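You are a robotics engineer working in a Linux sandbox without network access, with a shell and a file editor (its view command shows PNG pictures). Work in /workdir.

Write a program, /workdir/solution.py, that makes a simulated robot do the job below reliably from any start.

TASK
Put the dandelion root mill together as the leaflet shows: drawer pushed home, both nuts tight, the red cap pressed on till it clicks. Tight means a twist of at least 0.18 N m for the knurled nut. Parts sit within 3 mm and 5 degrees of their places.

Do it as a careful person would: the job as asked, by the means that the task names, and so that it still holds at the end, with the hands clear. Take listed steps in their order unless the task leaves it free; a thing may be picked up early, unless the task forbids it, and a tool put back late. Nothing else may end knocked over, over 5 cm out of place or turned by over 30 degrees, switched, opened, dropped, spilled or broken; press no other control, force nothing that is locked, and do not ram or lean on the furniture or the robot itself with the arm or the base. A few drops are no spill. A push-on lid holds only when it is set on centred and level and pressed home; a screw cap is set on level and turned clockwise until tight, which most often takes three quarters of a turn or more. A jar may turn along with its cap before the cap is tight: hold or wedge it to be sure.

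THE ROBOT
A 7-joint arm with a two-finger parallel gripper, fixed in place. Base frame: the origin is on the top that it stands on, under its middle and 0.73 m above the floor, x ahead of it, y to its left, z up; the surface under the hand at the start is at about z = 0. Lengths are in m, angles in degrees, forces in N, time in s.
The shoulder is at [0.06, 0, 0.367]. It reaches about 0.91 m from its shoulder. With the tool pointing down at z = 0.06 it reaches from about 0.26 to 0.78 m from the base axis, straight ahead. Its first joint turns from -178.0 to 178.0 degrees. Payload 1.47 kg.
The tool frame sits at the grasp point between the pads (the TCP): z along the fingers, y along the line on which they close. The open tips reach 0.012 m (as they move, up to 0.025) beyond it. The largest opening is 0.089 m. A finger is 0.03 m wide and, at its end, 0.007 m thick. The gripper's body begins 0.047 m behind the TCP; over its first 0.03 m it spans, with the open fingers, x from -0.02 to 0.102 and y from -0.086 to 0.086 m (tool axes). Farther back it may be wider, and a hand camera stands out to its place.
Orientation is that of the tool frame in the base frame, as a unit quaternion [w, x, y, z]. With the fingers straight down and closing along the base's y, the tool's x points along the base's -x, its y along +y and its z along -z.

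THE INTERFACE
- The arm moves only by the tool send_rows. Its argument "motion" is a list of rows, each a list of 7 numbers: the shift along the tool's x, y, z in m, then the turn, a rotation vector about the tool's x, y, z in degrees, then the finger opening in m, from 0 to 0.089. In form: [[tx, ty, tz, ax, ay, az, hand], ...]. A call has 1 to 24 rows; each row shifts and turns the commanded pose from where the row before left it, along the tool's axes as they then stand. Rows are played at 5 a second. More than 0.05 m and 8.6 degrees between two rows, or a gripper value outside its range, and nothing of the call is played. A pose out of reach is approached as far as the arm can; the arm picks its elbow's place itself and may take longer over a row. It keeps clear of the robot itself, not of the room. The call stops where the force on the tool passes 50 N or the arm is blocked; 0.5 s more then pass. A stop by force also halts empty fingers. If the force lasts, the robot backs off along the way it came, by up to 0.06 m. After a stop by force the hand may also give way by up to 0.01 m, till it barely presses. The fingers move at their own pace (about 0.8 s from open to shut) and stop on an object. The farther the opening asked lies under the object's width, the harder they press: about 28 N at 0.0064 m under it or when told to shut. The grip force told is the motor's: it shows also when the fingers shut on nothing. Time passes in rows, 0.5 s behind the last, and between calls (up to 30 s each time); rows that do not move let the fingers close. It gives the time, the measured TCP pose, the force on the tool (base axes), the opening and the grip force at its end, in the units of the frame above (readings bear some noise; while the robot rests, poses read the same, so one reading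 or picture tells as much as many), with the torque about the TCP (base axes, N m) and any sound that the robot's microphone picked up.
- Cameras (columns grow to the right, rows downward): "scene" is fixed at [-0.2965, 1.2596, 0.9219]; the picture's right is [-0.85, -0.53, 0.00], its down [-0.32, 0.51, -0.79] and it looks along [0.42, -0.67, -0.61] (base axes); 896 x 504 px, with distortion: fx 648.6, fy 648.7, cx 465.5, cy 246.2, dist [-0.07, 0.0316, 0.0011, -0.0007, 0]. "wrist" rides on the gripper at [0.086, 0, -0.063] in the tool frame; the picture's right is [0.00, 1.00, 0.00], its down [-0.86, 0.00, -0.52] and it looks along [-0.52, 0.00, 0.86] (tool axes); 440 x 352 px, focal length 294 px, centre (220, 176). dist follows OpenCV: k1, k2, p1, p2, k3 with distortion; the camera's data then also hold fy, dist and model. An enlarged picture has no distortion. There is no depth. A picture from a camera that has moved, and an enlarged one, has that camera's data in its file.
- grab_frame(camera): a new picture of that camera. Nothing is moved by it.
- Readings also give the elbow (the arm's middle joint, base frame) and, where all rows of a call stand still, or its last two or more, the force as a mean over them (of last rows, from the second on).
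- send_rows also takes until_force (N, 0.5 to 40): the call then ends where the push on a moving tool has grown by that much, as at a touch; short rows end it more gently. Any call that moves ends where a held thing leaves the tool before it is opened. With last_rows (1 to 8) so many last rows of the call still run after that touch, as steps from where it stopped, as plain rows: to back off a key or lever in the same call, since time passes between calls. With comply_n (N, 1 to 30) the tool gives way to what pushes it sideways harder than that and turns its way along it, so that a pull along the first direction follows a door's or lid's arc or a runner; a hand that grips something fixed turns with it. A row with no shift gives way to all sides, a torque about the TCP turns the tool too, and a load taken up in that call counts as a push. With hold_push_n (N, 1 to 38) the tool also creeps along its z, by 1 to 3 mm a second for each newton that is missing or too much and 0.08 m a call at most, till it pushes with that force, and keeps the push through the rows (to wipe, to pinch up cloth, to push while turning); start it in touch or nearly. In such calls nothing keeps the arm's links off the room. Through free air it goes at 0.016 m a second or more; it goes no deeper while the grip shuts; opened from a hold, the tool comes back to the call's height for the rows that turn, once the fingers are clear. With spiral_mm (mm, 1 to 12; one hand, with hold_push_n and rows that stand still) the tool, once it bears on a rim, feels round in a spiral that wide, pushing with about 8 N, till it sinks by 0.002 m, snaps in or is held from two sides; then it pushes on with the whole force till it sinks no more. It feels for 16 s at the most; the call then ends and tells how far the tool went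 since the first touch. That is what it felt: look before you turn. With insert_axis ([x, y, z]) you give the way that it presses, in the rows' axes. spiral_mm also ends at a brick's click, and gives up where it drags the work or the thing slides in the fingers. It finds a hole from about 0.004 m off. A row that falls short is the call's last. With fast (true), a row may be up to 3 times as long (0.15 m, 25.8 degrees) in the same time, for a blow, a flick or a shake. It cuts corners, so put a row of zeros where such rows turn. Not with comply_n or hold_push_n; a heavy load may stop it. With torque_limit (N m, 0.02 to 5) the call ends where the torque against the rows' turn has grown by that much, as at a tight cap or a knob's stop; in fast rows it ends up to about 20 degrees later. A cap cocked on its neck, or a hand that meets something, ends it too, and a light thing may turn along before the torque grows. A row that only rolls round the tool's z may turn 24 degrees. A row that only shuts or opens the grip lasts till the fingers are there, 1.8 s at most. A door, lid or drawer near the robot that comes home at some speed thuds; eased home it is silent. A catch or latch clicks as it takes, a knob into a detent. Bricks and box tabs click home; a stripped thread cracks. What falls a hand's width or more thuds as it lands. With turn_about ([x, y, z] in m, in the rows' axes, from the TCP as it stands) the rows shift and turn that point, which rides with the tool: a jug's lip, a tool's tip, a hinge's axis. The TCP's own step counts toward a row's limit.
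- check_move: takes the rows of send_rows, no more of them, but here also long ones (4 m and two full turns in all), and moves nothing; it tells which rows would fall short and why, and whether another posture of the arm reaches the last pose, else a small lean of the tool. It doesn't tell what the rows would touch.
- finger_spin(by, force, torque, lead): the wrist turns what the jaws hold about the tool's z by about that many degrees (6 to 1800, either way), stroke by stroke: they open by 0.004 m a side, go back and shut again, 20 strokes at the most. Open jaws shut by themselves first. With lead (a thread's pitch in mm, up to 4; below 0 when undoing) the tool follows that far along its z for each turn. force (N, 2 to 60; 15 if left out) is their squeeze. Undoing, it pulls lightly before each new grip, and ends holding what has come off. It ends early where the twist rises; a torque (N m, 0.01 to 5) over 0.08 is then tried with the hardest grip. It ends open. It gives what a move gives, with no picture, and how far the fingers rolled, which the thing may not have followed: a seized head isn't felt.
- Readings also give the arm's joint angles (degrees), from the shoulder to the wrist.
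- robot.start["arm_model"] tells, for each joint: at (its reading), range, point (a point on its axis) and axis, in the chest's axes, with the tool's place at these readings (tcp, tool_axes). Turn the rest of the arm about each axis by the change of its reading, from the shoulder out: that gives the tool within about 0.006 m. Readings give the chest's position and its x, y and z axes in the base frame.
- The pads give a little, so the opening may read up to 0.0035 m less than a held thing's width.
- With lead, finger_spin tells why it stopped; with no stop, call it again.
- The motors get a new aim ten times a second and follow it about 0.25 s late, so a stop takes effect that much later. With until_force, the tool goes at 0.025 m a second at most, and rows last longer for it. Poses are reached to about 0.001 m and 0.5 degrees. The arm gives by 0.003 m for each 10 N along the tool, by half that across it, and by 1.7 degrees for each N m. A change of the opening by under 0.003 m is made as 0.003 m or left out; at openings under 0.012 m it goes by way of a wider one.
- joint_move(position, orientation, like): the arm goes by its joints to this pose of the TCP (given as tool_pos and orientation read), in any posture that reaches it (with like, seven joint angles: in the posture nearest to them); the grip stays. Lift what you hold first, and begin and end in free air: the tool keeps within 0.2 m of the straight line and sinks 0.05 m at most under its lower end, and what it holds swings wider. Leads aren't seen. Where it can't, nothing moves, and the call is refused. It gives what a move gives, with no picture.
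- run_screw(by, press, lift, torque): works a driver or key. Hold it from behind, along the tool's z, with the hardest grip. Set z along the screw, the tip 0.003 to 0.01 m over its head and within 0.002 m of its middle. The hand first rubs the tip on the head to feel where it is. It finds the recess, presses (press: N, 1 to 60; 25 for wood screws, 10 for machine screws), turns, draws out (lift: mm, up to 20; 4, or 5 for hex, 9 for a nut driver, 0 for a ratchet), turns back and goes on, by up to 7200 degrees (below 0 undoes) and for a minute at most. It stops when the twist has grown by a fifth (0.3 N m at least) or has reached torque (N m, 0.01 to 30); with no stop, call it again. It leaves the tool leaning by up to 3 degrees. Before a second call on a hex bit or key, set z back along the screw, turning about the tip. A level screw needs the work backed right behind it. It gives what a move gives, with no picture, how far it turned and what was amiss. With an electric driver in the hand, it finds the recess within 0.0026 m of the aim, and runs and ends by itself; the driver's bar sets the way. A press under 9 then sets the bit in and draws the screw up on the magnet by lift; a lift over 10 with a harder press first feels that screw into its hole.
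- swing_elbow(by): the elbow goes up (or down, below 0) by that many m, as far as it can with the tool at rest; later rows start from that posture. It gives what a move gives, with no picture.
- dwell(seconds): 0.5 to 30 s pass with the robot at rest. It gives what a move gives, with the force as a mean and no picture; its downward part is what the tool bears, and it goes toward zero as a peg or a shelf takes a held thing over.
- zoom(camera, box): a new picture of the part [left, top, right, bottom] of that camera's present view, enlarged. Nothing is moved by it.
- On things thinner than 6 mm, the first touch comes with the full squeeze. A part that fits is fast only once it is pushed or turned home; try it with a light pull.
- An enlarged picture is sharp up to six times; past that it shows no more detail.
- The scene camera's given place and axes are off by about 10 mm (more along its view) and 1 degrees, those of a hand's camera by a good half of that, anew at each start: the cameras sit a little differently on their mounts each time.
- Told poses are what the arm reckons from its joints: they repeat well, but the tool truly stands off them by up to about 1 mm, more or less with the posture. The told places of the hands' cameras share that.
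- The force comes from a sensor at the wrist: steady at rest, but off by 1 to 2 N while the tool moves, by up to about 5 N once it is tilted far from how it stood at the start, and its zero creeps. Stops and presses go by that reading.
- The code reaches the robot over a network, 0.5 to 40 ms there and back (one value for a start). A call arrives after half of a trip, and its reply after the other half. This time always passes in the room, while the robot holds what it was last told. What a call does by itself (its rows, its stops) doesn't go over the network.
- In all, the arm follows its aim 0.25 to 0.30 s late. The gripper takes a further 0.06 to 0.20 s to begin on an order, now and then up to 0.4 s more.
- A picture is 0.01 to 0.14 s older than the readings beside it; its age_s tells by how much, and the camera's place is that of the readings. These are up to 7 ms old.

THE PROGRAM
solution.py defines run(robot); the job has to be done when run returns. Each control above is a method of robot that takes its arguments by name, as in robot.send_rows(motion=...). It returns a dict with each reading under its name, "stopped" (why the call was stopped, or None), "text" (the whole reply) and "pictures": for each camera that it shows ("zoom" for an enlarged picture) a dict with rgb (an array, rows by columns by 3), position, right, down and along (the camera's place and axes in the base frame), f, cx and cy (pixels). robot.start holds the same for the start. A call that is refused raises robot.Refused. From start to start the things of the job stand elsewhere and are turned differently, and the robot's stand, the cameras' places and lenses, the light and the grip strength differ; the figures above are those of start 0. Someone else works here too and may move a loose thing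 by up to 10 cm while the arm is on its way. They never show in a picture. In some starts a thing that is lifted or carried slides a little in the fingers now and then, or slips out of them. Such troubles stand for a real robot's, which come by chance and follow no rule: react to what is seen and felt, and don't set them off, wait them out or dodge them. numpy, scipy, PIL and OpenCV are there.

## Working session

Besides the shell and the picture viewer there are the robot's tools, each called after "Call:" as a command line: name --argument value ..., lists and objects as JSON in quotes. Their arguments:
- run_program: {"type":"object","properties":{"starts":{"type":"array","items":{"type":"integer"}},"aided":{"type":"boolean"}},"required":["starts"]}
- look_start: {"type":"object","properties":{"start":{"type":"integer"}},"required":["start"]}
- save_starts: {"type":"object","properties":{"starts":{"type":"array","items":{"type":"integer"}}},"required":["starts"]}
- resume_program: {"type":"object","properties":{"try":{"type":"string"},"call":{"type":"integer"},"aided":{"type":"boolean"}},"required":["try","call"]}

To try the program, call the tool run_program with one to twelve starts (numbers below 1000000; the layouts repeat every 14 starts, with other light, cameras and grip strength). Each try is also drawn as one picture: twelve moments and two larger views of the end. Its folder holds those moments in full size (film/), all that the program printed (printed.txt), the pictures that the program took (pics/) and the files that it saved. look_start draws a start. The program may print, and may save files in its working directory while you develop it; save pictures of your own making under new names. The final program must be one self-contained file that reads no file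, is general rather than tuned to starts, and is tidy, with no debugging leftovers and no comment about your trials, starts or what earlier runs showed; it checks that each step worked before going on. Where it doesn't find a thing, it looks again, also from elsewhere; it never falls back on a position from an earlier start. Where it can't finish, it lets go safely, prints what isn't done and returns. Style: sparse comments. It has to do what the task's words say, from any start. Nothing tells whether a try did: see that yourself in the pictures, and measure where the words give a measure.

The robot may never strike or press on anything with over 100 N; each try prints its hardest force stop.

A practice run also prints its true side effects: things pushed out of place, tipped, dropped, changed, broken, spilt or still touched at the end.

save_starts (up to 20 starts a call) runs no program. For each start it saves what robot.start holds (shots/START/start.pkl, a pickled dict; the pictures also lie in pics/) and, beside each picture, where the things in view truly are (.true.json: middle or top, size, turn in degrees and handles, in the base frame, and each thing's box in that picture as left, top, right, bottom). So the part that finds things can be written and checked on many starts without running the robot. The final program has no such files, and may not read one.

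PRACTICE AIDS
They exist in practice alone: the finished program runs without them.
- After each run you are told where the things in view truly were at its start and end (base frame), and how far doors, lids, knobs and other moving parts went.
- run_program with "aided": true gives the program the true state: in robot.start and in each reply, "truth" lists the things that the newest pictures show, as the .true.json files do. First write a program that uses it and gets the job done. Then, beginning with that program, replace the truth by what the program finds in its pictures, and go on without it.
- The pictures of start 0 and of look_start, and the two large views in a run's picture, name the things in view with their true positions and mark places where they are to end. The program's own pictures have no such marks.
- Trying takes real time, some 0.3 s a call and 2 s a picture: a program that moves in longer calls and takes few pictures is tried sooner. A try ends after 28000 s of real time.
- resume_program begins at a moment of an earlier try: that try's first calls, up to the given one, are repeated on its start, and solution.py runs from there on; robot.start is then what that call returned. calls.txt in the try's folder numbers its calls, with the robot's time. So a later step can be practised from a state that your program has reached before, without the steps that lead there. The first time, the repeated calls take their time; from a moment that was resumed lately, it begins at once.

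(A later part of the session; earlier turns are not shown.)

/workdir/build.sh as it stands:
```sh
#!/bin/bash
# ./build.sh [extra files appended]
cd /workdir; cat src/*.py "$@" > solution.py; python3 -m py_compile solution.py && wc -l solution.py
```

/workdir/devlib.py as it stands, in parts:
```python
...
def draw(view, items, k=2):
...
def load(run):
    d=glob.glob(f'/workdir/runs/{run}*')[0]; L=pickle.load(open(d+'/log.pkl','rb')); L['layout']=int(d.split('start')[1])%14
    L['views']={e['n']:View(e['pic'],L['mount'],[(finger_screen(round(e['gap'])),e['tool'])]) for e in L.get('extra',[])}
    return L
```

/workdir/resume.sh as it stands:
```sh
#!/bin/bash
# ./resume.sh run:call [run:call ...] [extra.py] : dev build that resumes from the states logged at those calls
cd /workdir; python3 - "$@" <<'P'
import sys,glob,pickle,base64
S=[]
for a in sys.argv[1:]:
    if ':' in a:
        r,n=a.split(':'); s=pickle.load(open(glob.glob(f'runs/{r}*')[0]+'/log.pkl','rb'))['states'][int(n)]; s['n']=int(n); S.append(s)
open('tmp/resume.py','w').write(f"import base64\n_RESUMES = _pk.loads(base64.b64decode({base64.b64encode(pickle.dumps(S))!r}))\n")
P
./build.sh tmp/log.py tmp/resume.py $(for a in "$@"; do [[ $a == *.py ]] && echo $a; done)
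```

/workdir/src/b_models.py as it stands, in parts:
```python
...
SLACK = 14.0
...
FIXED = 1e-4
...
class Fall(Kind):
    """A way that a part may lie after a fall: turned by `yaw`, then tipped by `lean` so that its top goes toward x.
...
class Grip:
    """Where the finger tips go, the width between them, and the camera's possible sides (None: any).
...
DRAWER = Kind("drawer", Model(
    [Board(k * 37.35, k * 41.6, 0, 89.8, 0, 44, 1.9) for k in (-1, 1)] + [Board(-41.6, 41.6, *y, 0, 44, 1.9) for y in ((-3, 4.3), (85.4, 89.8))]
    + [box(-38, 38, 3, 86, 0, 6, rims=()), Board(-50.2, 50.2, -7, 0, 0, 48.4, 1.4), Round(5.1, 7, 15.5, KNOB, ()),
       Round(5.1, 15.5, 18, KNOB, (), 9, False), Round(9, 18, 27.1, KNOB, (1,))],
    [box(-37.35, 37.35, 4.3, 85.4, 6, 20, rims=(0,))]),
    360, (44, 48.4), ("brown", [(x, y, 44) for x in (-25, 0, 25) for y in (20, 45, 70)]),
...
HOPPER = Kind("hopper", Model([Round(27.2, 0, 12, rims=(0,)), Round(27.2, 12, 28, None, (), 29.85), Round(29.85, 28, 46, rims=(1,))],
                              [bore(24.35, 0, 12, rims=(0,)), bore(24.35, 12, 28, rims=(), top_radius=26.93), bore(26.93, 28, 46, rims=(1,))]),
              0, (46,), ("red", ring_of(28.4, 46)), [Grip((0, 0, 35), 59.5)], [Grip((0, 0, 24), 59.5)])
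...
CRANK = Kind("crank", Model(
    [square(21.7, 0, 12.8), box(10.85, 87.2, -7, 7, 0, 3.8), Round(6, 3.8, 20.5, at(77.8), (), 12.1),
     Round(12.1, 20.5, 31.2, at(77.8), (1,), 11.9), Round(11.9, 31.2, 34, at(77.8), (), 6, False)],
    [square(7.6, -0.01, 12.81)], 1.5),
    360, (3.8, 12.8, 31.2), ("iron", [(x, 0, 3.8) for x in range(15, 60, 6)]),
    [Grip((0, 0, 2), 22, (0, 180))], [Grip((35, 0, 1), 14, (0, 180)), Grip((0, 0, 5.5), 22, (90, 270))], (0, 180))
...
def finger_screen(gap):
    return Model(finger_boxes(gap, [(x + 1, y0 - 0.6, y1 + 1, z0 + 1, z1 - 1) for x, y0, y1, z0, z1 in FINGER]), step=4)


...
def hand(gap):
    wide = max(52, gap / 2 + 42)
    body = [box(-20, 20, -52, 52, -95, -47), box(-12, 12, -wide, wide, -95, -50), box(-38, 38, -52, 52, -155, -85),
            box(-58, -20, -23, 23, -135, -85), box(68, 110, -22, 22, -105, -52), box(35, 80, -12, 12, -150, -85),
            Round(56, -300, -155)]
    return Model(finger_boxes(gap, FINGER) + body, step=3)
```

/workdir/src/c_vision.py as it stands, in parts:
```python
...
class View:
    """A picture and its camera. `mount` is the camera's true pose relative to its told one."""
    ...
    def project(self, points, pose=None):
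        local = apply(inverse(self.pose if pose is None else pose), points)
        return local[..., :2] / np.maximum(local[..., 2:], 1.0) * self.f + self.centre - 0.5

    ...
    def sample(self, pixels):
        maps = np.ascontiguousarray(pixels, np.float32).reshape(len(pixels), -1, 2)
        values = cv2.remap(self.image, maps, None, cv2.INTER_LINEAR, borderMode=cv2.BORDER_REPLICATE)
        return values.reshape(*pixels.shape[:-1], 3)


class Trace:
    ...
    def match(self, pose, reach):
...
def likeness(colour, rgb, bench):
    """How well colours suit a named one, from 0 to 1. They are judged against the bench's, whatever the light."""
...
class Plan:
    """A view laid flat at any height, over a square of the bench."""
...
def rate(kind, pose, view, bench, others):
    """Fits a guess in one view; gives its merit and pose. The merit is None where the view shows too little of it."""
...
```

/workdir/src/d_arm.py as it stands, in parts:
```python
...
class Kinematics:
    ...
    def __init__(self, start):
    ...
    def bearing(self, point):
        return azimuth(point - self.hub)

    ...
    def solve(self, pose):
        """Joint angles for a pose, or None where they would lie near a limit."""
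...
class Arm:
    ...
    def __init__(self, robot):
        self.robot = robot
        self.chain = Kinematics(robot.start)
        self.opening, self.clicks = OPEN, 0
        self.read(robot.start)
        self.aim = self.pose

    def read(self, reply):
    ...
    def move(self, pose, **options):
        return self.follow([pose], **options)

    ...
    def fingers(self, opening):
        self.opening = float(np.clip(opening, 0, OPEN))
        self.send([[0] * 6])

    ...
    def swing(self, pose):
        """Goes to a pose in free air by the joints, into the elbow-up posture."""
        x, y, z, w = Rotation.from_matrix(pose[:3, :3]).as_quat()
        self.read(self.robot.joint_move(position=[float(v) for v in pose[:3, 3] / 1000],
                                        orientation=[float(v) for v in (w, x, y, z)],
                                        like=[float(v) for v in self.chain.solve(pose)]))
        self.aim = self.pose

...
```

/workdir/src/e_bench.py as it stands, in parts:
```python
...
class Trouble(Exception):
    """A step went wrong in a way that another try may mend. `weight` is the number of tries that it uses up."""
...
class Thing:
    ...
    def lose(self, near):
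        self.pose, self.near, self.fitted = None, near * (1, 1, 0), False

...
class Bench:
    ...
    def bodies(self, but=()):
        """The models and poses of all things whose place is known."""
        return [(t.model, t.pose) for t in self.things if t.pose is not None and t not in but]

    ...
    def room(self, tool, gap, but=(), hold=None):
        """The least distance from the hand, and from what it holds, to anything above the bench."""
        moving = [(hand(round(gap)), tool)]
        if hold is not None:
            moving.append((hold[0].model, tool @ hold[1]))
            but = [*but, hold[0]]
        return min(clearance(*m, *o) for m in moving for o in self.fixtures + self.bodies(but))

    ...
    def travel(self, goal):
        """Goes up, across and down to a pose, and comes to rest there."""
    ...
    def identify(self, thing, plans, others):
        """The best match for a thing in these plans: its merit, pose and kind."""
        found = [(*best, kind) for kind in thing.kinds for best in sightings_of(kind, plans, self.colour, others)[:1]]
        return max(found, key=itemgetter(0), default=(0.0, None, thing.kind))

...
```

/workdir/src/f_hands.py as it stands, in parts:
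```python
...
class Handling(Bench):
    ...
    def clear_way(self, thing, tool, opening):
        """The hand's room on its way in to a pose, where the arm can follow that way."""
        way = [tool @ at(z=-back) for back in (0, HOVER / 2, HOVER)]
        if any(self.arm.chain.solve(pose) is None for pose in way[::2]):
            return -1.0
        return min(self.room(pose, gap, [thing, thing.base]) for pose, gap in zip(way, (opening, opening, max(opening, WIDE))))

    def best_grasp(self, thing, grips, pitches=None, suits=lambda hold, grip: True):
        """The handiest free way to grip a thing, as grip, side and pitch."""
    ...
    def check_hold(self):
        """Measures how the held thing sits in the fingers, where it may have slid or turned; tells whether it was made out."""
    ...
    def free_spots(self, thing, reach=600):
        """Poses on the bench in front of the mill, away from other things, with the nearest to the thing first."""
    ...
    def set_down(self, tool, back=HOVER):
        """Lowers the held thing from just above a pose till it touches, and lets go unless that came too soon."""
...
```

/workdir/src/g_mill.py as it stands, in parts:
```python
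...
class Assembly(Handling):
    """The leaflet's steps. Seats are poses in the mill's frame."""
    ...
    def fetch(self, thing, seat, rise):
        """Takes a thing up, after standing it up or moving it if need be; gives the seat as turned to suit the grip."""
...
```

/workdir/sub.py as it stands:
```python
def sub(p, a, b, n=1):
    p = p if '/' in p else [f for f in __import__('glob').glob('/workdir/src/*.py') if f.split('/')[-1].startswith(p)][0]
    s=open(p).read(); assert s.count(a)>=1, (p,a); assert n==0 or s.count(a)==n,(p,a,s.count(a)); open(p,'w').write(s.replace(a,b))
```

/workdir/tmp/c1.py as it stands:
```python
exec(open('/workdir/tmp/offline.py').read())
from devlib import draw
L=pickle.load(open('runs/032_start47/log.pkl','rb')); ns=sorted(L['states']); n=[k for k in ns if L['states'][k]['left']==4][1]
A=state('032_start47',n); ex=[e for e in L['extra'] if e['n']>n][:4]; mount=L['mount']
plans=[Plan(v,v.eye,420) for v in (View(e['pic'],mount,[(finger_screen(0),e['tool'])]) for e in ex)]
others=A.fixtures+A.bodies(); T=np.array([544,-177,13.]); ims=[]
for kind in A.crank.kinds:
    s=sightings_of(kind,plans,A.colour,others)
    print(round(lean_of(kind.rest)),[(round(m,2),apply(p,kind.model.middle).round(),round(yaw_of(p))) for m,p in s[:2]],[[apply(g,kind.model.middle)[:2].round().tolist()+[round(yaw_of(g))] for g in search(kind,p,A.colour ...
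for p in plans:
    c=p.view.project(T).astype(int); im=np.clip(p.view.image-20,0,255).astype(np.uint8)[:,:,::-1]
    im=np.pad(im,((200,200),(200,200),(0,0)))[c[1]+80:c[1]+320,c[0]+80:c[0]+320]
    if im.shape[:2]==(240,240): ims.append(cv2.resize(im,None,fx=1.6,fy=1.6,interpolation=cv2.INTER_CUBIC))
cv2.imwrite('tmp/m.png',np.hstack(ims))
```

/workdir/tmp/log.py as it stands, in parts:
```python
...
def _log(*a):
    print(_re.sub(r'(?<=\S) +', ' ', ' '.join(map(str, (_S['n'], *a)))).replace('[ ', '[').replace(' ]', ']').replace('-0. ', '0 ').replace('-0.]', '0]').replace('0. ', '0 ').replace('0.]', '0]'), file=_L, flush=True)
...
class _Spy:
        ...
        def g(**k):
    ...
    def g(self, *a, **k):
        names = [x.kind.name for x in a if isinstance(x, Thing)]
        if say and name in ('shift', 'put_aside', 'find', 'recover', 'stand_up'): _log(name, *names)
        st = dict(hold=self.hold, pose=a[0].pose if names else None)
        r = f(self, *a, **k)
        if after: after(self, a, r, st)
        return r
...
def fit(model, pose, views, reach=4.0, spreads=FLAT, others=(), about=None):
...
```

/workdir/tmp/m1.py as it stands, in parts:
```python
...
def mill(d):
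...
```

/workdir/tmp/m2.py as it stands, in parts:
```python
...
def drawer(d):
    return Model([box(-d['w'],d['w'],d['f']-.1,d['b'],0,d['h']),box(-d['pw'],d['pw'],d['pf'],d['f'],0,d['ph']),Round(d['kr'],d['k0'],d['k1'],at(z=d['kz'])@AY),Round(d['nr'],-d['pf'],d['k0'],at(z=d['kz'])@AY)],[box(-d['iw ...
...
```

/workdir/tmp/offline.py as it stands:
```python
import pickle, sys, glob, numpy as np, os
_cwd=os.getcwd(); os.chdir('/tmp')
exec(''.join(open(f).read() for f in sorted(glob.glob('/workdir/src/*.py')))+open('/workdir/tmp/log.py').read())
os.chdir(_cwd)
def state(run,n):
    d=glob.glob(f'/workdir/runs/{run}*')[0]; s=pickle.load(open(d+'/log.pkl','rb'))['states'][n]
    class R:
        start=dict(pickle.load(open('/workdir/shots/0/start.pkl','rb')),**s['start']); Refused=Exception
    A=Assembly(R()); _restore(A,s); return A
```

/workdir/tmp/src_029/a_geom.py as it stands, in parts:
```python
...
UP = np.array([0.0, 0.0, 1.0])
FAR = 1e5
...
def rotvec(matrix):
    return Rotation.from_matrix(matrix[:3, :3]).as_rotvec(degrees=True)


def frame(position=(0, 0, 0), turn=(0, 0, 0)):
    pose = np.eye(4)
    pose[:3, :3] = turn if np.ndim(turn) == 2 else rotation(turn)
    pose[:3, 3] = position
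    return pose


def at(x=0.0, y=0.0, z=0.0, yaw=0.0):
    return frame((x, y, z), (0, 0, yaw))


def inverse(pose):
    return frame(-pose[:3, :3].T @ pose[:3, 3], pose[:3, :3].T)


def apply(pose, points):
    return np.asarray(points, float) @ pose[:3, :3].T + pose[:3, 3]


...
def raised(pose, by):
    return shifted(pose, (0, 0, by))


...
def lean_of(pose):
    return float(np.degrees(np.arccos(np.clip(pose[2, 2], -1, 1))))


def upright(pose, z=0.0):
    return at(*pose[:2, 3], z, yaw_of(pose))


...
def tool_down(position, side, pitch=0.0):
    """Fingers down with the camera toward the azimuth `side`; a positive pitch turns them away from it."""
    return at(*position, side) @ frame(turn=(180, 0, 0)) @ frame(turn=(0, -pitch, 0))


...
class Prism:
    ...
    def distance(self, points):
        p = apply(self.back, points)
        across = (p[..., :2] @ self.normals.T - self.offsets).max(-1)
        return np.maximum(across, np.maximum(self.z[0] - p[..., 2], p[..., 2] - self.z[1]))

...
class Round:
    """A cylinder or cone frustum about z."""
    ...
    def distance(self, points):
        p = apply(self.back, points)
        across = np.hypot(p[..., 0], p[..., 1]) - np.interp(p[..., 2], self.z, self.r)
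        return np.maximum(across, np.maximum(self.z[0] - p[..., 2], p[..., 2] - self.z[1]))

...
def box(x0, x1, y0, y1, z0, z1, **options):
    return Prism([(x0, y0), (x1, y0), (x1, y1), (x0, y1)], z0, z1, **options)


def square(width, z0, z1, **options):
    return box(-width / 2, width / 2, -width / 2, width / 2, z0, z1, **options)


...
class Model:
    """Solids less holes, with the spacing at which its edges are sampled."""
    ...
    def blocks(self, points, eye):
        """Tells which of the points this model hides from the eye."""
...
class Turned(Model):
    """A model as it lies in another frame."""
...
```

View /workdir/tmp/m.png

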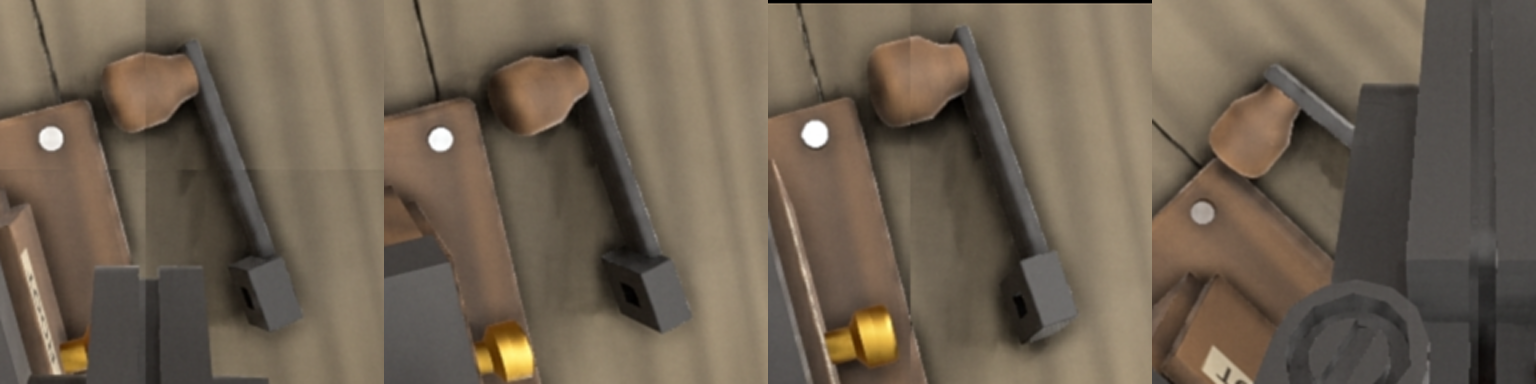

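```bash
cd /workdir && cat > tmp/e5.py <<'E'
from sub import sub
sub('b','''    def __init__(self, part, lean, period, rightings, yaw=0.0, slope=0.0, model=None, grips=(), colour=None):
        model, turn = model or part.model, frame(turn=(0, lean, 0)) @ at(yaw=yaw) @ frame(turn=(0, slope, 0))
        rest = raised(turn, -apply(turn, model.cloud)[:, 2].min())
        model = Turned(model, rest)
        grid = np.mgrid[tuple(slice(low, high, 2) for low, high in zip(model.cloud.min(0), model.cloud.max(0)))].reshape(3, -1).T
        inside = grid[model.distance(grid) < -1]
        skin = inside[~model.blocks(inside + 2.5 * UP, UP * FAR)]
''','''    def __init__(self, part, lean, period, rightings, yaw=0.0, slope=0.0, model=None, grips=(), colour=None, coloured=None):
        model, turn = model or part.model, frame(turn=(0, lean, 0)) @ at(yaw=yaw) @ frame(turn=(0, slope, 0))
        rest = raised(turn, -apply(turn, model.cloud)[:, 2].min())
        model, coloured = Turned(model, rest), Turned(coloured or model, rest)
        grid = np.mgrid[tuple(slice(low, high, 2) for low, high in zip(model.cloud.min(0), model.cloud.max(0)))].reshape(3, -1).T
        inside = grid[coloured.distance(grid) < -1]
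        skin = inside[~model.blocks(inside + 2.5 * UP, UP * FAR)]
''')
sub('b','''Fall(CRANK, 90, 360, [Grip((23, 77.8, 3), 24, (0,), 4)], yaw=90)
Fall(CRANK, 90, 360, [Grip((23, -77.8, 3), 24, (0,), 4)], yaw=-90)
''','''for side in (1, -1):
    Fall(CRANK, 90, 360, [Grip((23, 77.8 * side, 3), 24, (0,), 4)], yaw=90 * side, coloured=Model(CRANK.model.solids[:2]))
''')
E
./py tmp/e5.py; ./py tmp/c1.py; cat > tmp/c2.py <<'E'
exec(open('/workdir/tmp/offline.py').read())
print(np.array(CRANK.falls[0].paint[1]).round().tolist())
# merit of every fallen or upright thing found in a single-thing search, in the first pictures of that search
import re
for d in sorted(glob.glob('runs/0[23]*')):
    try: txt=open(d+'/log.txt').read().splitlines()
    except FileNotFoundError: continue
    start=None; out=[]
    for l in txt:
        if re.match(r'\d+ find$',l): start=int(l.split()[0])
        m=re.match(r"(\d+) found \('([a-z ]+)', (\d+), (None)?",l)
        if m and start is not None: out.append(f"{m[2]}/{m[3]}:{round((int(m[1])-start)/7)}{'X' if m[4] else ''}")
    if out: print(d[5:],' '.join(out))
E
./py tmp/c2.py | cut -c1-220
```

```text
0 [] [[[536.0, -189.0, 140]], [[669.0, -53.0, 110]], [[471.0, 60.0, 110]], [[455.0, -165.0, 105]]]
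90 [(0.27, array([ 526., -198.,   12.]), -134)] [[[524.0, -198.0, -135]], [[660.0, -95.0, 35]], [[465.0, 18.0, 35]], [[536.0, -159.0, 0]]]
90 [(0.46, array([ 542., -180.,   12.]), 51), (0.45, array([ 542., -179.,   12.]), 52)] [[[542.0, -180.0, 50]], [[540.0, -179.0, 50]], [[543.0, -177.0, 45]], [[506.0, -180.0, 170]]]
167 [] [[[485.0, -27.0, 120]], [[618.0, -29.0, 120]], [[468.0, 3.0, 120]], [[509.0, -213.0, 85]]]
[[2.0, -9.0, 20.0], [2.0, 5.0, 20.0], [2.0, 17.0, 16.0], [2.0, 23.0, 18.0], [2.0, 31.0, 16.0], [2.0, 37.0, 18.0], [2.0, 45.0, 16.0], [2.0, 51.0, 18.0], [2.0, 59.0, 16.0], [2.0, 65.0, 18.0], [2.0, 73.0, 16.0], [2.0, 79.0,
020_start20 nut/180:1
021_start20 nut/180:1 nut/90:4 nut/180:1 collar/0:4 collar/90:4
023_start24 crank/90:18 crank/0:1
024_start30 cap/0:1
024_start31 cap/0:1 cap/90:9
024_start32 nut/0:1
024_start33 ring burr/0:1
024_start34 drawer/0:1 nut/180:1 nut/0:4 nut/90:1
025_start34 nut/90:1 nut/0:1 nut/0:1
026_start31 cap/0:1
029_start1 drawer/0:1
029_start12 drawer/0:17X
029_start5 drawer/0:1 ring burr/0:1 hopper/180:4
029_start8 ring burr/0:1 spindle/96:4 spindle/96:1 spindle/96:1 spindle/96:1 spindle/96:1 spindle/96:1 spindle/96:1 spindle/96:1 spindle/96:1 spindle/96:17
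029_start9 drawer/0:1
030_start8 spindle/96:1 nut/0:1
031_start42 hopper/0:1
031_start44 bridge/90:1 bridge/0:1
031_start45 drawer/0:1 drawer/0:1 crank/167:1 crank/167:1 crank/90:18 crank/0:1
032_start46 ring burr/0:1
032_start47 crank/0:17X crank/0:17X crank/0:17X
032_start48 cap/0:1
032_start49 bridge/0:1 nut/180:4 nut/180:1 nut/90:1 nut/0:1 nut/0:1
032_start52 ring burr/0:1
032_start53 drawer/0:1
032_start54 drawer/0:4
032_start55 drawer/0:1 hopper/83:17 hopper/0:1 nut/0:1
```

```bash
cd /workdir && grep -n "hopper" runs/032_start55/log.txt | cut -c1-150 | head -12; cat > tmp/c3.py <<'E'
exec(open('/workdir/tmp/offline.py').read())
from devlib import draw
ims=[]
def case(run,after,who,count=4):
    L=pickle.load(open(glob.glob(f'runs/{run}*')[0]+'/log.pkl','rb')); n=max(k for k in L['states'] if k<=after)
    A=state(run,n); t=who(A); t.lose(np.zeros(3)); ex=[e for e in L['extra'] if e['n']>after][:count]
    plans=[Plan(v,v.eye,420) for v in (View(e['pic'],L['mount'],[(finger_screen(0),e['tool'])]) for e in ex)]
    others=A.fixtures+A.bodies(); m,pose,kind=A.identify(t,plans,others); out=[]
    for p in plans:
        mm,ps=rate(kind,pose,p.view,A.colour,others)
        if mm is None: continue
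        sp=apply(ps,kind.paint[1]); pa=likeness(kind.paint[0],p.view.sample(p.view.project(sp)),A.colour).mean(); out.append((round(mm,2),round(float(pa),2)))
        if len(out)<=2:
            c=(p.view.project(apply(ps,kind.model.middle))*2.2).astype(int)
            ims.append(np.pad(draw(p.view,[(kind.model,ps)],2.2),((170,170),(170,170),(0,0)))[c[1]:c[1]+340,c[0]:c[0]+340])
    print(run,t.kind.name,round(lean_of(kind.rest)),round(m,2),out)
if __name__=='__main__':
    case('032_start47',315,lambda A:A.crank)
    n=[int(l.split()[0]) for l in open('runs/032_start55/log.txt') if '== the hopper' in l][1]
    case('032_start55',n,lambda A:A.hopper)
    case('031_start45',383,lambda A:A.crank)
    n=[int(l.split()[0]) for l in open('runs/032_start49/log.txt') if '== the left nut (' in l][1]
    case('032_start49',n,lambda A:A.nuts[0])
    while len(ims)%4: ims.append(ims[0]*0)
    cv2.imwrite('tmp/m.png',np.vstack([np.hstack(ims[i:i+4]) for i in range(0,len(ims),4)]))
E
./py tmp/c3.py
```

```text
38:146 == the hopper (t=247 real=524)
44:157 == the hopper (t=264 real=542)
46:277 found ('hopper', 83, '[-280.2 48.4 0.4] yaw 154.1 lean 0.0')
52:306 found ('hopper', 0, '[241.8 -190.1 0.7] yaw 0.4 lean 0.0')
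032_start47 crank 90 0.46 [(0.48, 0.99), (0.4, 0.99), (0.5, 0.99)]
032_start55 hopper 90 0.31 [(0.34, 0.93), (0.29, 0.98), (0.28, 0.95)]
031_start45 crank 90 0.56 [(0.58, 0.99), (0.49, 0.93), (0.57, 1.0), (0.57, 0.99)]
032_start49 nut 180 0.93 [(0.95, 0.93), (0.9, 1.0)]
```

View /workdir/tmp/m.png

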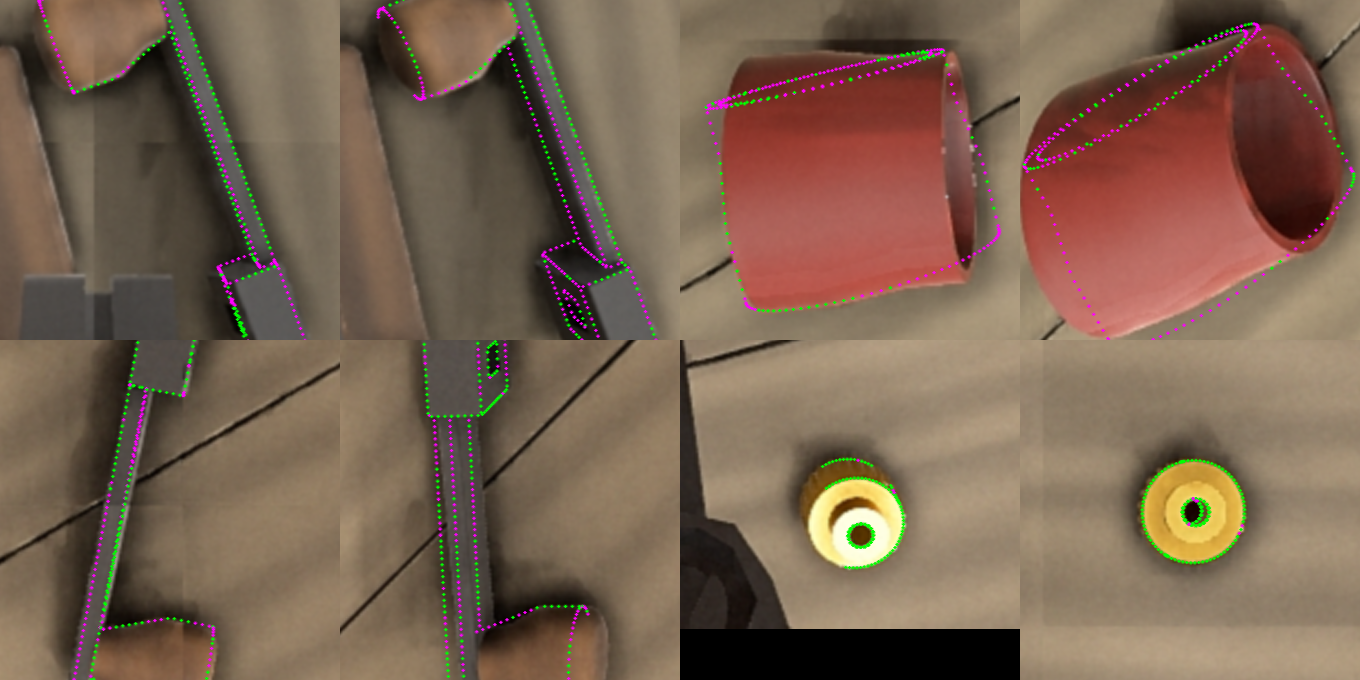

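```bash
cd /workdir && cat > tmp/e6.py <<'E'
from sub import sub
sub('b','range(0, 360, 45 if model.radius < 25 else 180) if period else (0,))','range(0, 360, 45 if model.radius < 45 else 180) if period else (0,))')
sub('b','yaw=90 * side, coloured','yaw=89.1 * side, coloured')
E
./py tmp/e6.py; ./py -c "
from devlib import *
for f in CRANK.falls[:2]:
    c=f.model.cloud; print(c[np.abs(c[:,1])<15][:,2].min(), c[np.abs(c[:,1])>60][:,2].min())
"; ./py tmp/c3.py; tail -12 runs/029_start12/log.txt | cut -c1-200; ls runs/029_start12/pics | grep png | sed -n '30,60p' | tr '\n' ' '
```

```text
2.2458598044414 0.0
2.2458598044414 0.0
032_start47 crank 90 0.46 [(0.48, 1.0), (0.41, 0.99), (0.5, 0.99)]
032_start55 hopper 83 0.56 [(0.74, 0.97), (0.38, 0.93), (0.89, 0.96)]
031_start45 crank 90 0.54 [(0.56, 1.0), (0.49, 0.89), (0.57, 1.0), (0.55, 0.99)]
032_start49 nut 180 0.93 [(0.95, 0.93), (0.9, 1.0)]
62 grip [19.4 1.4 57.6] gap 11.2 q [19.2 42.1]
65 DROPPED drawer [-62.6 -36.8 229.2]
65 TROUBLE the arm didn't get where it was sent (dropped)
65 recover
68 == the drawer in its slot (t=126 real=223)
68 find
189 found ('drawer', 0, None)
190 truth [-154.1 -143.1 47.2] tilt 90 | mine None
190 TROUBLE the drawer wasn't found
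190 recover
191 == the drawer in its slot (t=258 real=489)
191 find
085_zoom.png 086_zoom.png 087_zoom.png 088_zoom.png 093_zoom.png 094_zoom.png 095_zoom.png 096_zoom.png 100_zoom.png 101_zoom.png 102_zoom.png 103_zoom.png 108_zoom.png 109_zoom.png 110_zoom.png 111_zoom.png 116_zoom.png 117_zoom.png 118_zoom.png 119_zoom.png 123_zoom.png 124_zoom.png 125_zoom.png 126_zoom.png 131_zoom.png 132_zoom.png 133_zoom.png 134_zoom.png 138_zoom.png 139_zoom.png 140_zoom.png 
```

```bash
cd /workdir && sed -i 's/yaw=89.1 \* side/yaw=90.9 * side/' src/b_models.py && ./py tmp/c3.py | head -3; for d in runs/01[4-9]* runs/02[0-4]* runs/03[12]*; do [ -f $d/log.txt ] && awk -v d=$(basename $d) '/== /{step=$0; sub(/^[0-9]+ == /,"",step); sub(/ \(t=.*/,"",step)} /send_r.*held thing left/ {match($0,/m=\[[^]]*\]/); m=substr($0,RSTART,RLENGTH); match($0,/row [0-9]+/); r=substr($0,RSTART,RLENGTH); p=d" | "step" | "$2" "r" "m} /found \(/ && p {match($0,/\(.*\]/); print p, "->", substr($0,RSTART,RLENGTH); p=""}' $d/log.txt; done | cut -c1-170
```

```text
032_start47 crank 90 0.46 [(0.48, 1.0), (0.41, 0.99), (0.49, 0.99)]
032_start55 hopper 83 0.56 [(0.74, 0.97), (0.38, 0.93), (0.89, 0.96)]
031_start45 crank 90 0.55 [(0.57, 0.99), (0.53, 0.99), (0.56, 1.0), (0.52, 0.99)]
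014_start18 | the ring burr | send_r16 row 4 m=[190.5 -205.6 94.3] -> ('ring burr', '[214.5 -255.9 0.1]
014_start18 | the left nut | send_r12 row 4 m=[12.7 -108.2 116.5] -> ('nut', '[18.9 -139.2 0.1]
015_start20 | the left nut | send_r12 row 4 m=[228.9 43.5 88.7] -> ('nut', '[274.4 62.8 1.1]
015_start21 | the left nut | send_r14 row 5 m=[15.2 -167.2 102.8] -> ('nut', '[12.4 -220.4 0.6]
015_start24 | the crank | send_r24 row 5 m=[-1.5 185.6 198.] -> 
017_start12 | finding the parts | send_r9 row 7 m=[225.5 -277.3 197.8] -> ('ring burr', '[179.7 -155.6 0.4]
017_start7 | finding the parts | send_r13 row 13 m=[48.4 -151.3 340.2] -> ('nut', '[7.9 -237.1 0.4]
021_start20 | the collar | send_r14 row 10 m=[-30.9 53.4 226.9] -> ('collar', 0, '[-13.5 108.4 1.]
021_start20 | the collar | send_r12 row 9 m=[-3.2 43.2 238.3] -> ('collar', 90, '[-2.8 301.4 0.6]
024_start34 | the drawer in its slot | send_r20 row 13 m=[-69.9 -104.6 172.1] -> ('drawer', 0, '[-80.2 -141.4 1.5]
024_start34 | the left nut | send_r13 row 4 m=[228.5 42.9 88.6] -> ('nut', 180, '[218.9 114.3 0.5]
024_start34 | the left nut | send_r18 row 5 m=[219.2 45.9 92.6] -> ('nut', 0, '[171. 117.5 0.4]
024_start34 | the left nut | send_r23 row 5 m=[164.6 60.2 120.8] -> ('nut', 90, '[150.4 128.9 0.5]
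031_start44 | the bridge | send_r13 row 4 m=[134.5 -105.4 96.4] -> ('bridge', 90, '[151.8 -112.9 1.2]
031_start45 | the drawer in its slot | send_r24 row 5 m=[-127.4 -13.5 121.4] -> ('drawer', 0, '[-123.2 -5. 0.4]
031_start45 | the crank | send_r14 row 11 m=[-161.3 69.9 86.5] -> ('crank', 167, '[-112.4 129.2 0]
032_start47 | the crank | send_r12 row 5 m=[18.3 -90.8 154.3] -> 
032_start48 | the cap | send_r12 row 3 m=[-143. -27. 109.1] -> ('cap', 0, '[-150.2 -23.5 -0.1]
032_start49 | the bridge | send_r19 row 8 m=[91.4 -69.3 135.1] -> ('bridge', 0, '[103.7 -86.8 0.1]
032_start49 | the left nut | send_r13 row 5 m=[16.7 -180.6 95.] -> ('nut', 180, '[-10.4 -257.3 0.3]
032_start49 | the left nut | send_r11 row 4 m=[45.1 -245. 89.8] -> ('nut', 180, '[-11.7 -258.1 0.3]
032_start49 | the left nut | send_r18 row 6 m=[213.1 -124. 96.2] -> ('nut', 0, '[260.8 -171.4 0.6]
032_start54 | the drawer in its slot | send_r23 row 5 m=[-214.8 48.9 137.5] -> ('drawer', 0, '[-292. 37.3 0.8]
032_start55 | the drawer in its slot | send_r12 row 3 m=[-166.7 -120.9 120.9] -> ('drawer', 0, '[-209.6 -128.2 0.7]
032_start55 | the hopper | send_r15 row 7 m=[-202.9 45.4 156.9] -> ('hopper', 83, '[-280.2 48.4 0.4]
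032_start55 | the left nut | send_r11 row 7 m=[-70.4 -77.5 176.2] -> ('nut', 0, '[-84.8 -117.5 0.4]
```

```bash
cd /workdir && cat > tmp/c4.py <<'E'
import sys; sys.argv=['x']; __name__='lib'
exec(open('/workdir/tmp/c3.py').read())
KN=at(77.8)
IRON=[square(21.7, 0, 12.8), box(10.85, 87.2, -7, 7, 0, 3.8)]
M=Model(IRON+[Round(6, 3.8, 10, KN, (), 7.2), Round(7.2, 10, 19, KN, (), 11.7), Round(11.7, 19, 30, KN, (), 12.2), Round(12.2, 30, 34.5, KN, (1,), 8)],step=1.5)
for name,model,free in (('plain',CRANK.model,None),('whole',M,None),('whole+free',M,(30,30,0.7,1.5,1.5,20)),('plain+free',CRANK.model,(30,30,0.7,1.5,1.5,20))):
    CRANK.falls[:]=[]
    for side in (1,-1):
        f=Fall(CRANK, 90, 360, [], yaw=90.9*side, model=model, coloured=Model(IRON))
        if free: f.freedom=free
    print(name); case('032_start47',315,lambda A:A.crank,3); case('031_start45',383,lambda A:A.crank,3)
cv2.imwrite('tmp/m.png',np.vstack([np.hstack(ims[i:i+4]) for i in (4,8)]))
E
sed -i 's/(p.view.project(apply(ps,kind.model.middle))\*2.2)/(p.view.project(apply(ps,kind.model.middle))*1.7)/; s/ps)\],2.2)/ps)],1.7)/' tmp/c3.py; ./py tmp/c4.py
```

```text
plain
032_start47 crank 90 0.46 [(0.48, 1.0), (0.41, 0.99), (0.49, 0.99)]
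031_start45 crank 90 0.56 [(0.57, 0.99), (0.53, 0.99), (0.56, 1.0)]
whole
032_start47 crank 90 0.45 [(0.45, 1.0), (0.41, 0.99), (0.49, 0.99)]
031_start45 crank 90 0.56 [(0.56, 0.99), (0.53, 0.99), (0.59, 1.0)]
whole+free
032_start47 crank 90 0.54 [(0.6, 1.0), (0.46, 0.96), (0.57, 0.98)]
031_start45 crank 90 0.66 [(0.58, 0.99), (0.68, 0.99), (0.66, 1.0)]
plain+free
032_start47 crank 90 0.52 [(0.56, 1.0), (0.46, 0.96), (0.54, 0.98)]
031_start45 crank 90 0.65 [(0.57, 0.99), (0.69, 1.0), (0.68, 1.0)]
```

View /workdir/tmp/m.png

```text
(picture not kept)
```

```bash
cd /workdir && cat > tmp/c5.py <<'E'
import sys; sys.argv=['x']; __name__='lib'
exec(open('/workdir/tmp/c3.py').read())
for run,n in (('031_start45',513),):
    L=pickle.load(open(f'runs/{run}/log.pkl','rb')); r=[p for p in L['pics'] if p['n']==n][0]
    v=View(r['pic'],r['mount'],[(finger_screen(round(r['gap'])),r['tool'])]); m=eval(r['model'][0]).model
    p,s=fit(m,r['after'],[v],2,(30,30,2,6,3,20)); print(r['model'],s,p[2,3],rotvec(inverse(upright(p))@p))
IRON=Model(CRANK.model.solids[:2])
for lean in (86,88,92,94):
    CRANK.falls[:]=[]
    for side in (1,-1): Fall(CRANK, lean, 360, [], yaw=90.9*side, coloured=IRON)
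    print(lean); case('032_start47',315,lambda A:A.crank,3); case('031_start45',383,lambda A:A.crank,3)
E
./py tmp/c5.py
```

```text
Traceback (most recent call last):
  File "/workdir/tmp/c5.py", line 6, in <module>
    p,s=fit(m,r['after'],[v],2,(30,30,2,6,3,20)); print(r['model'],s,p[2,3],rotvec(inverse(upright(p))@p))
        ~~~^^^^^^^^^^^^^^^^^^^^^^^^^^^^^^^^^^^^^
  File "<string>", line 1877, in fit
AttributeError: 'NoneType' object has no attribute 'arm'
```

```bash
cd /workdir && sed -i 's/p,s=fit(m/p,s=_fit(m/' tmp/c5.py && ./py tmp/c5.py
```

```text
['CRANK.falls[1]'] 0.6935933147632312 0.25243902817407016 [ 1.78 -1.96  0.03]
86
032_start47 crank 86 0.41 [(0.39, 1.0), (0.43, 0.95), (0.43, 0.98)]
031_start45 crank 86 0.62 [(0.53, 0.99), (0.64, 0.99), (0.66, 1.0)]
88
032_start47 crank 88 0.43 [(0.38, 1.0), (0.41, 0.99), (0.48, 0.99)]
031_start45 crank 88 0.62 [(0.58, 1.0), (0.64, 0.99), (0.64, 1.0)]
92
032_start47 crank 92 0.48 [(0.58, 0.98), (0.34, 0.94), (0.5, 0.94)]
031_start45 crank 92 0.61 [(0.73, 0.99), (0.52, 0.99), (0.56, 0.99)]
94
032_start47 crank 94 0.44 [(0.48, 0.99), (0.45, 0.99), (0.39, 0.98)]
031_start45 crank 94 0.5 [(0.48, 0.99), (0.53, 0.99), (0.48, 1.0)]
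```

```bash
cd /workdir && cat > tmp/e7.py <<'E'
from sub import sub
sub('b','''    freedom = (30, 30, FIXED, FIXED, FIXED, 20)

''','''''')
sub('b','''        self.part, self.rest, self.rightings = part, rest, rightings
''','''        self.part, self.rest, self.rightings = part, rest, rightings
        self.freedom = (30, 30, 0.7, 1.5, 1.5, 20) if model.radius > 45 else (30, 30, FIXED, FIXED, FIXED, 20)
''')
E
./py tmp/e7.py; ./py tmp/c3.py; ./resume.sh 032_start47:310
```

```text
032_start47 crank 90 0.52 [(0.56, 1.0), (0.46, 0.96), (0.54, 0.98)]
032_start55 hopper 83 0.56 [(0.74, 0.97), (0.38, 0.93), (0.89, 0.96)]
031_start45 crank 90 0.64 [(0.57, 0.99), (0.69, 1.0), (0.68, 1.0), (0.6, 0.99)]
032_start49 nut 180 0.93 [(0.95, 0.93), (0.9, 1.0)]
1948 solution.py
```

Call:
resume_program --try "032_start47" --call 310

```text
start 47: the program ran to its end; ended at 1126 s after 181 calls; force stops 0; side effects: none; picture: runs/033_start47/film.png
truly, at the start (base frame, m): grounds drawer middle [0.344, -0.14, 0.024], turned -20.0 degrees; ring burr middle [0.707, -0.331, 0.011], turned 6.0 degrees; burr spindle middle [0.73, -0.197, 0.073], turned -53.0 degrees; mill hopper middle [0.487, 0.059, 0.023], turned 35.0 degrees; bearing bridge middle [0.608, -0.325, 0.01], turned 33.0 degrees; spacer collar middle [0.336, 0.081, 0.008], turned 151.0 degrees; mill crank middle [0.534, -0.216, 0.017], turned -58.0 degrees; knurled nut middle [0.459, -0.091, 0.008], turned 116.0 degrees; knurled nut middle [0.488, -0.257, 0.008], turned 131.0 degrees; spindle cap middle [0.552, 0.156, 0.009], turned 58.0 degrees
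truly, at the end (base frame, m): grounds drawer middle [0.583, -0.083, 0.034], turned -45.0 degrees; ring burr middle [0.595, -0.069, 0.085], turned 15.0 degrees; burr spindle middle [0.595, -0.069, 0.127], turned -45.0 degrees; mill hopper middle [0.595, -0.069, 0.105], turned 26.0 degrees; bearing bridge middle [0.595, -0.069, 0.138], turned -45.0 degrees; spacer collar middle [0.595, -0.069, 0.156], turned 113.0 degrees; mill crank middle [0.624, -0.097, 0.179], turned -45.0 degrees; knurled nut middle [0.562, -0.036, 0.143], turned -106.0 degrees; knurled nut middle [0.629, -0.102, 0.143], turned 101.0 degrees; spindle cap middle [0.595, -0.069, 0.188], turned 45.0 degrees; spindle holder middle [0.729, -0.196, 0.01], turned -52.0 degrees; mill leaflet middle [0.89, -0.078, 0.133], turned -41.0 degrees
the crank: the arm didn't get where it was sent (stopped in row 8: the held thing left the tool; the commanded pose is now the measured one)
The mill is put together.
```

```bash
cd /workdir && sed -n '1,/== the cap (/p' runs/033_start47/log.txt | grep -v "elbow\|pic " | cut -c1-150 | head -24; ls runs/029_start12 runs/029_start12/pics | head -30 | tr '\n' ' '; cat pic.py; cat runs/029_start12/log.txt | head -5 | cut -c1-150; ./py -c "
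import cv2,glob,numpy as np
fs=sorted(glob.glob('runs/029_start12/pics/*zoom.png')); print([f[-12:-9] for f in fs[18:40]])
"
```

```text
311 == the crank (t=0 real=0)
316 find
323 found ('crank', 90, '[2.9 -134.3 0.5] yaw 95.8 lean 1.6')
323 shift crank
332 grip [-33.3 -77.8 11.3] gap 23.5 q [15.5 -138.3]
333 put_aside
339 send_r10 until=3 m=[46.7 -224.4 31.9] F=[-0.5 -0.1 0.5] Tz=-0.01 g=23.5 F!
350 grip [-26.6 -77.8 27.1] gap 23.5 q [11.3 10.3]
351 stand_up
357 send_r10 until=3 m=[153.7 -227.5 34.8] F=[-0.1 0.1 0.9] Tz=-0.05 g=23.5 F!
363 find
370 found ('crank', 0, '[140.4 -152.3 0.3] yaw -76.6 lean 0.0')
379 grip [-0.5 0 27.1] gap 22.3 q [15.4 -73.4]
381 send_r14 m=[74.6 -65.6 180.5] F=[-0.1 -0.1 0.2] Tz=-0.02 g=11.5 heard: thud | stopped in row 8: the held thing left the tool; the commanded pose i
381 TROUBLE the arm didn't get where it was sent (stopped in row 8: the held thing left the tool; the commanded pose is now the measured one)
381 recover
384 == the crank (t=958 real=123)
388 find
395 found ('crank', 90, '[109.7 -46.3 0.6] yaw -79.3 lean 1.8')
405 grip [-27.6 77.8 28.3] gap 23.5 q [-5.1 100.7]
406 stand_up
413 send_r10 until=3 m=[163.8 -124.7 37.6] F=[-0.5 0.6 0.9] Tz=-0.08 g=23.5 F!
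418 find
425 found ('crank', 0, '[185.1 -201. 0.1] yaw 105.5 lean 0.0')
runs/029_start12: log.txt pics printed.txt solution.py  runs/029_start12/pics: 000_scene.json 000_scene.png 000_wrist.json 000_wrist.png 001_scene.json 001_scene.png 005_wrist.json 005_wrist.png 009_wrist.json 009_wrist.png 013_wrist.json 013_wrist.png 018_wrist.json 018_wrist.png 022_wrist.json 022_wrist.png 027_zoom.json 027_zoom.png 028_zoom.json 028_zoom.png 029_zoom.json 029_zoom.png 030_zoom.json import glob,json,numpy as np
from PIL import Image
def picture(run,n):
    """the picture that call n of a whole try took"""
    d=glob.glob(f'/workdir/runs/{run}*')[0]
    calls=[l.split() for l in open(d+'/calls.txt')]
    k=sum(c[-1]=='zoom' for c in calls if int(c[0])<=n)
    f=sorted(glob.glob(d+'/pics/*_zoom.png'),key=lambda f:int(f.split('/')[-1].split('_')[0]))[k-1]
    return f
0 == finding the mill (t=0 real=0)
17 mill [320.7 372.4 -0.2] -0.2 mount [4.8 -2.2 3.7] [0 -0.2 0.2]
17 == finding the parts (t=43 real=78)
17 find
52 found
['060', '061', '068', '085', '086', '087', '088', '093', '094', '095', '096', '100', '101', '102', '103', '108', '109', '110', '111', '116', '117', '118']
```

```bash
cd /workdir && cat > tmp/e8.py <<'E'
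from sub import sub
sub('b','''        spare = [Grip(g.point, g.width, (0, 180) if period else None) for g in (*rightings, *grips)]
''','''        spare = [Grip(g.point, g.width, {(side + k) % 360 for side in g.sides for k in (0, 180)}) for g in (*rightings, *grips)]
''')
sub('b','''Fall(HOPPER, 83.4,''','''for spin, point, width in ((5.5, (22, 38, 76), 44), (174.5, (22, -38, 76), 44), (-90, (24.2, 0, 84), 48.4)):
    Fall(DRAWER, 90, 360, [Grip(point, width, (180 + 90 * k,), turn=(50 * k, 0, 0)) for k in (-1, 1)], yaw=spin)
Fall(HOPPER, 83.4,''')
sub('f','''        """Sets the held thing down on a free spot within easy reach."""
        thing = self.held
        for pose in self.free_spots(thing):
            if self.clear_way(thing, pose @ inverse(self.hold), self.width + SLACK) > 12:
                self.travel(raised(pose, 30) @ inverse(self.hold))
                self.check_hold()
                self.set_down(pose @ inverse(self.hold))
                thing.pose = upright(thing.pose)
                return
        raise Trouble(f"there is no free spot for the {thing.kind.name}")
''','''        """Sets the held thing down on a free spot within easy reach, or else where it was taken from."""
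        thing = self.held
        spots = (pose for pose in self.free_spots(thing) if self.clear_way(thing, pose @ inverse(self.hold), self.width + SLACK) > 12)
        pose = next(spots, thing.pose)
        self.travel(raised(pose, 30) @ inverse(self.hold))
        self.check_hold()
        self.set_down(pose @ inverse(self.hold))
        thing.pose = upright(thing.pose)
''')
E
./py tmp/e8.py; ./py -c "
exec(open('/workdir/tmp/offline.py').read())
for f in DRAWER.falls:
    c=f.model.cloud; low=c[c[:,2]<1.0]; print(c.min(0),c.max(0),'low y',low[:,1].min(),low[:,1].max(),len(f.paint[1]),np.mean(f.paint[1],0),len(f.outline))
A=state('032_start46',sorted(pickle.load(open('runs/032_start46/log.pkl','rb'))['states'])[2])
for f in DRAWER.falls:
    ok=[]
    for yaw in range(0,360,45):
        A.drawer.kind=f; A.drawer.pose=A.mill.pose@at(-150,-100,0,yaw)@frame(-f.model.middle*(1,1,0)); o=A.best_grasp(A.drawer,f.rightings); ok.append(o and o[1])
    print(ok)
"
cat > tmp/tip.py <<'E'


# ======== dev harness: lays a part down tipped before its step
_PLAN = None
def _tipped(A, thing, fall):
    seat = A.fetch(thing, at(0, -152, 30) if thing is A.drawer else at(z=140), 40)
    chain = A.arm.chain
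    for pose in A.free_spots(thing, 700):
        place = apply(pose, thing.model.middle) * (1, 1, 0)
        if np.linalg.norm(place - chain.hub) < 520: continue
        for yaw in range(0, 360, 15):
            lie = at(*place, yaw) @ frame(-fall.model.middle * (1, 1, 0)) @ fall.rest
            tool = lie @ inverse(A.hold)
            low = apply(tool, hand(round(A.width + 20)).cloud)[:, 2].min()
            tool = raised(tool, max(8, 10 - low))
            way = [tool, tool @ at(z=-50), raised(tool @ at(z=-50), 120), raised(tool, 120)]
            js = [chain.solve(p) for p in way]
            if all(j is not None and abs(j[4]) < 50 for j in js) and all(A.room(p, A.width + 20, [thing]) > 25 for p in way):
                A.travel(at(*place, chain.bearing(place)) @ tool_down((0, 0, 300), 0)); A.arm.swing(raised(tool, 120)); A.arm.move(tool, step=15)
                A.arm.fingers(A.width + 20); A.arm.move(way[1], step=15); A.arm.move(way[2], step=25)
                A.arm.swing(at(*place, chain.bearing(place)) @ tool_down((-60, 0, 320), 0))
                A.held = None; thing.lose(place); _log('TIPPED', thing.kind.name, round(lean_of(fall.rest)), 'from', round(max(8, 10 - low)))
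                return
    _log('NO TIP')
_i2 = Assembly.__init__
def _i3(self, robot):
    _i2(self, robot)
    k = int(abs(robot.start['tool_pos'][0]) * 1e4) % 3
    self.todo.insert(2, ('tip', lambda: _tipped(self, self.drawer, DRAWER.falls[k]))); del self.todo[5:]
Assembly.__init__ = _i3
E
./build.sh tmp/log.py tmp/tip.py; ./py -c "
from devlib import *
print([(i,int(abs(start(i)['tool_pos'][0])*1e4)%3) for i in range(14)])"
```

```text
[ -0.  -27.8   0. ] [ 48.4  93.4 100.7] low y -2.156316612055008 4.811456776515244 20 [21.3 34.1 93.8] 9
[ -0.  -93.4   0. ] [ 48.4  27.8 100.7] low y -4.81145677651524 2.1563166120550115 20 [ 21.2 -38.3  94.4] 9
[ -0.  -50.2   0. ] [ 48.4  50.2 116.9] low y -41.59999999999998 41.60000000000002 20 [23.2 -1.3 95. ] 6
[90, 90, 270, 270, 270, 90, 90, 90]
[90, 90, 270, 270, 270, 270, 90, 90]
[90, 90, 270, 270, 270, 270, 90, 90]
1976 solution.py
[(0, 2), (1, 2), (2, 0), (3, 2), (4, 2), (5, 0), (6, 2), (7, 1), (8, 0), (9, 1), (10, 2), (11, 0), (12, 2), (13, 0)]
```

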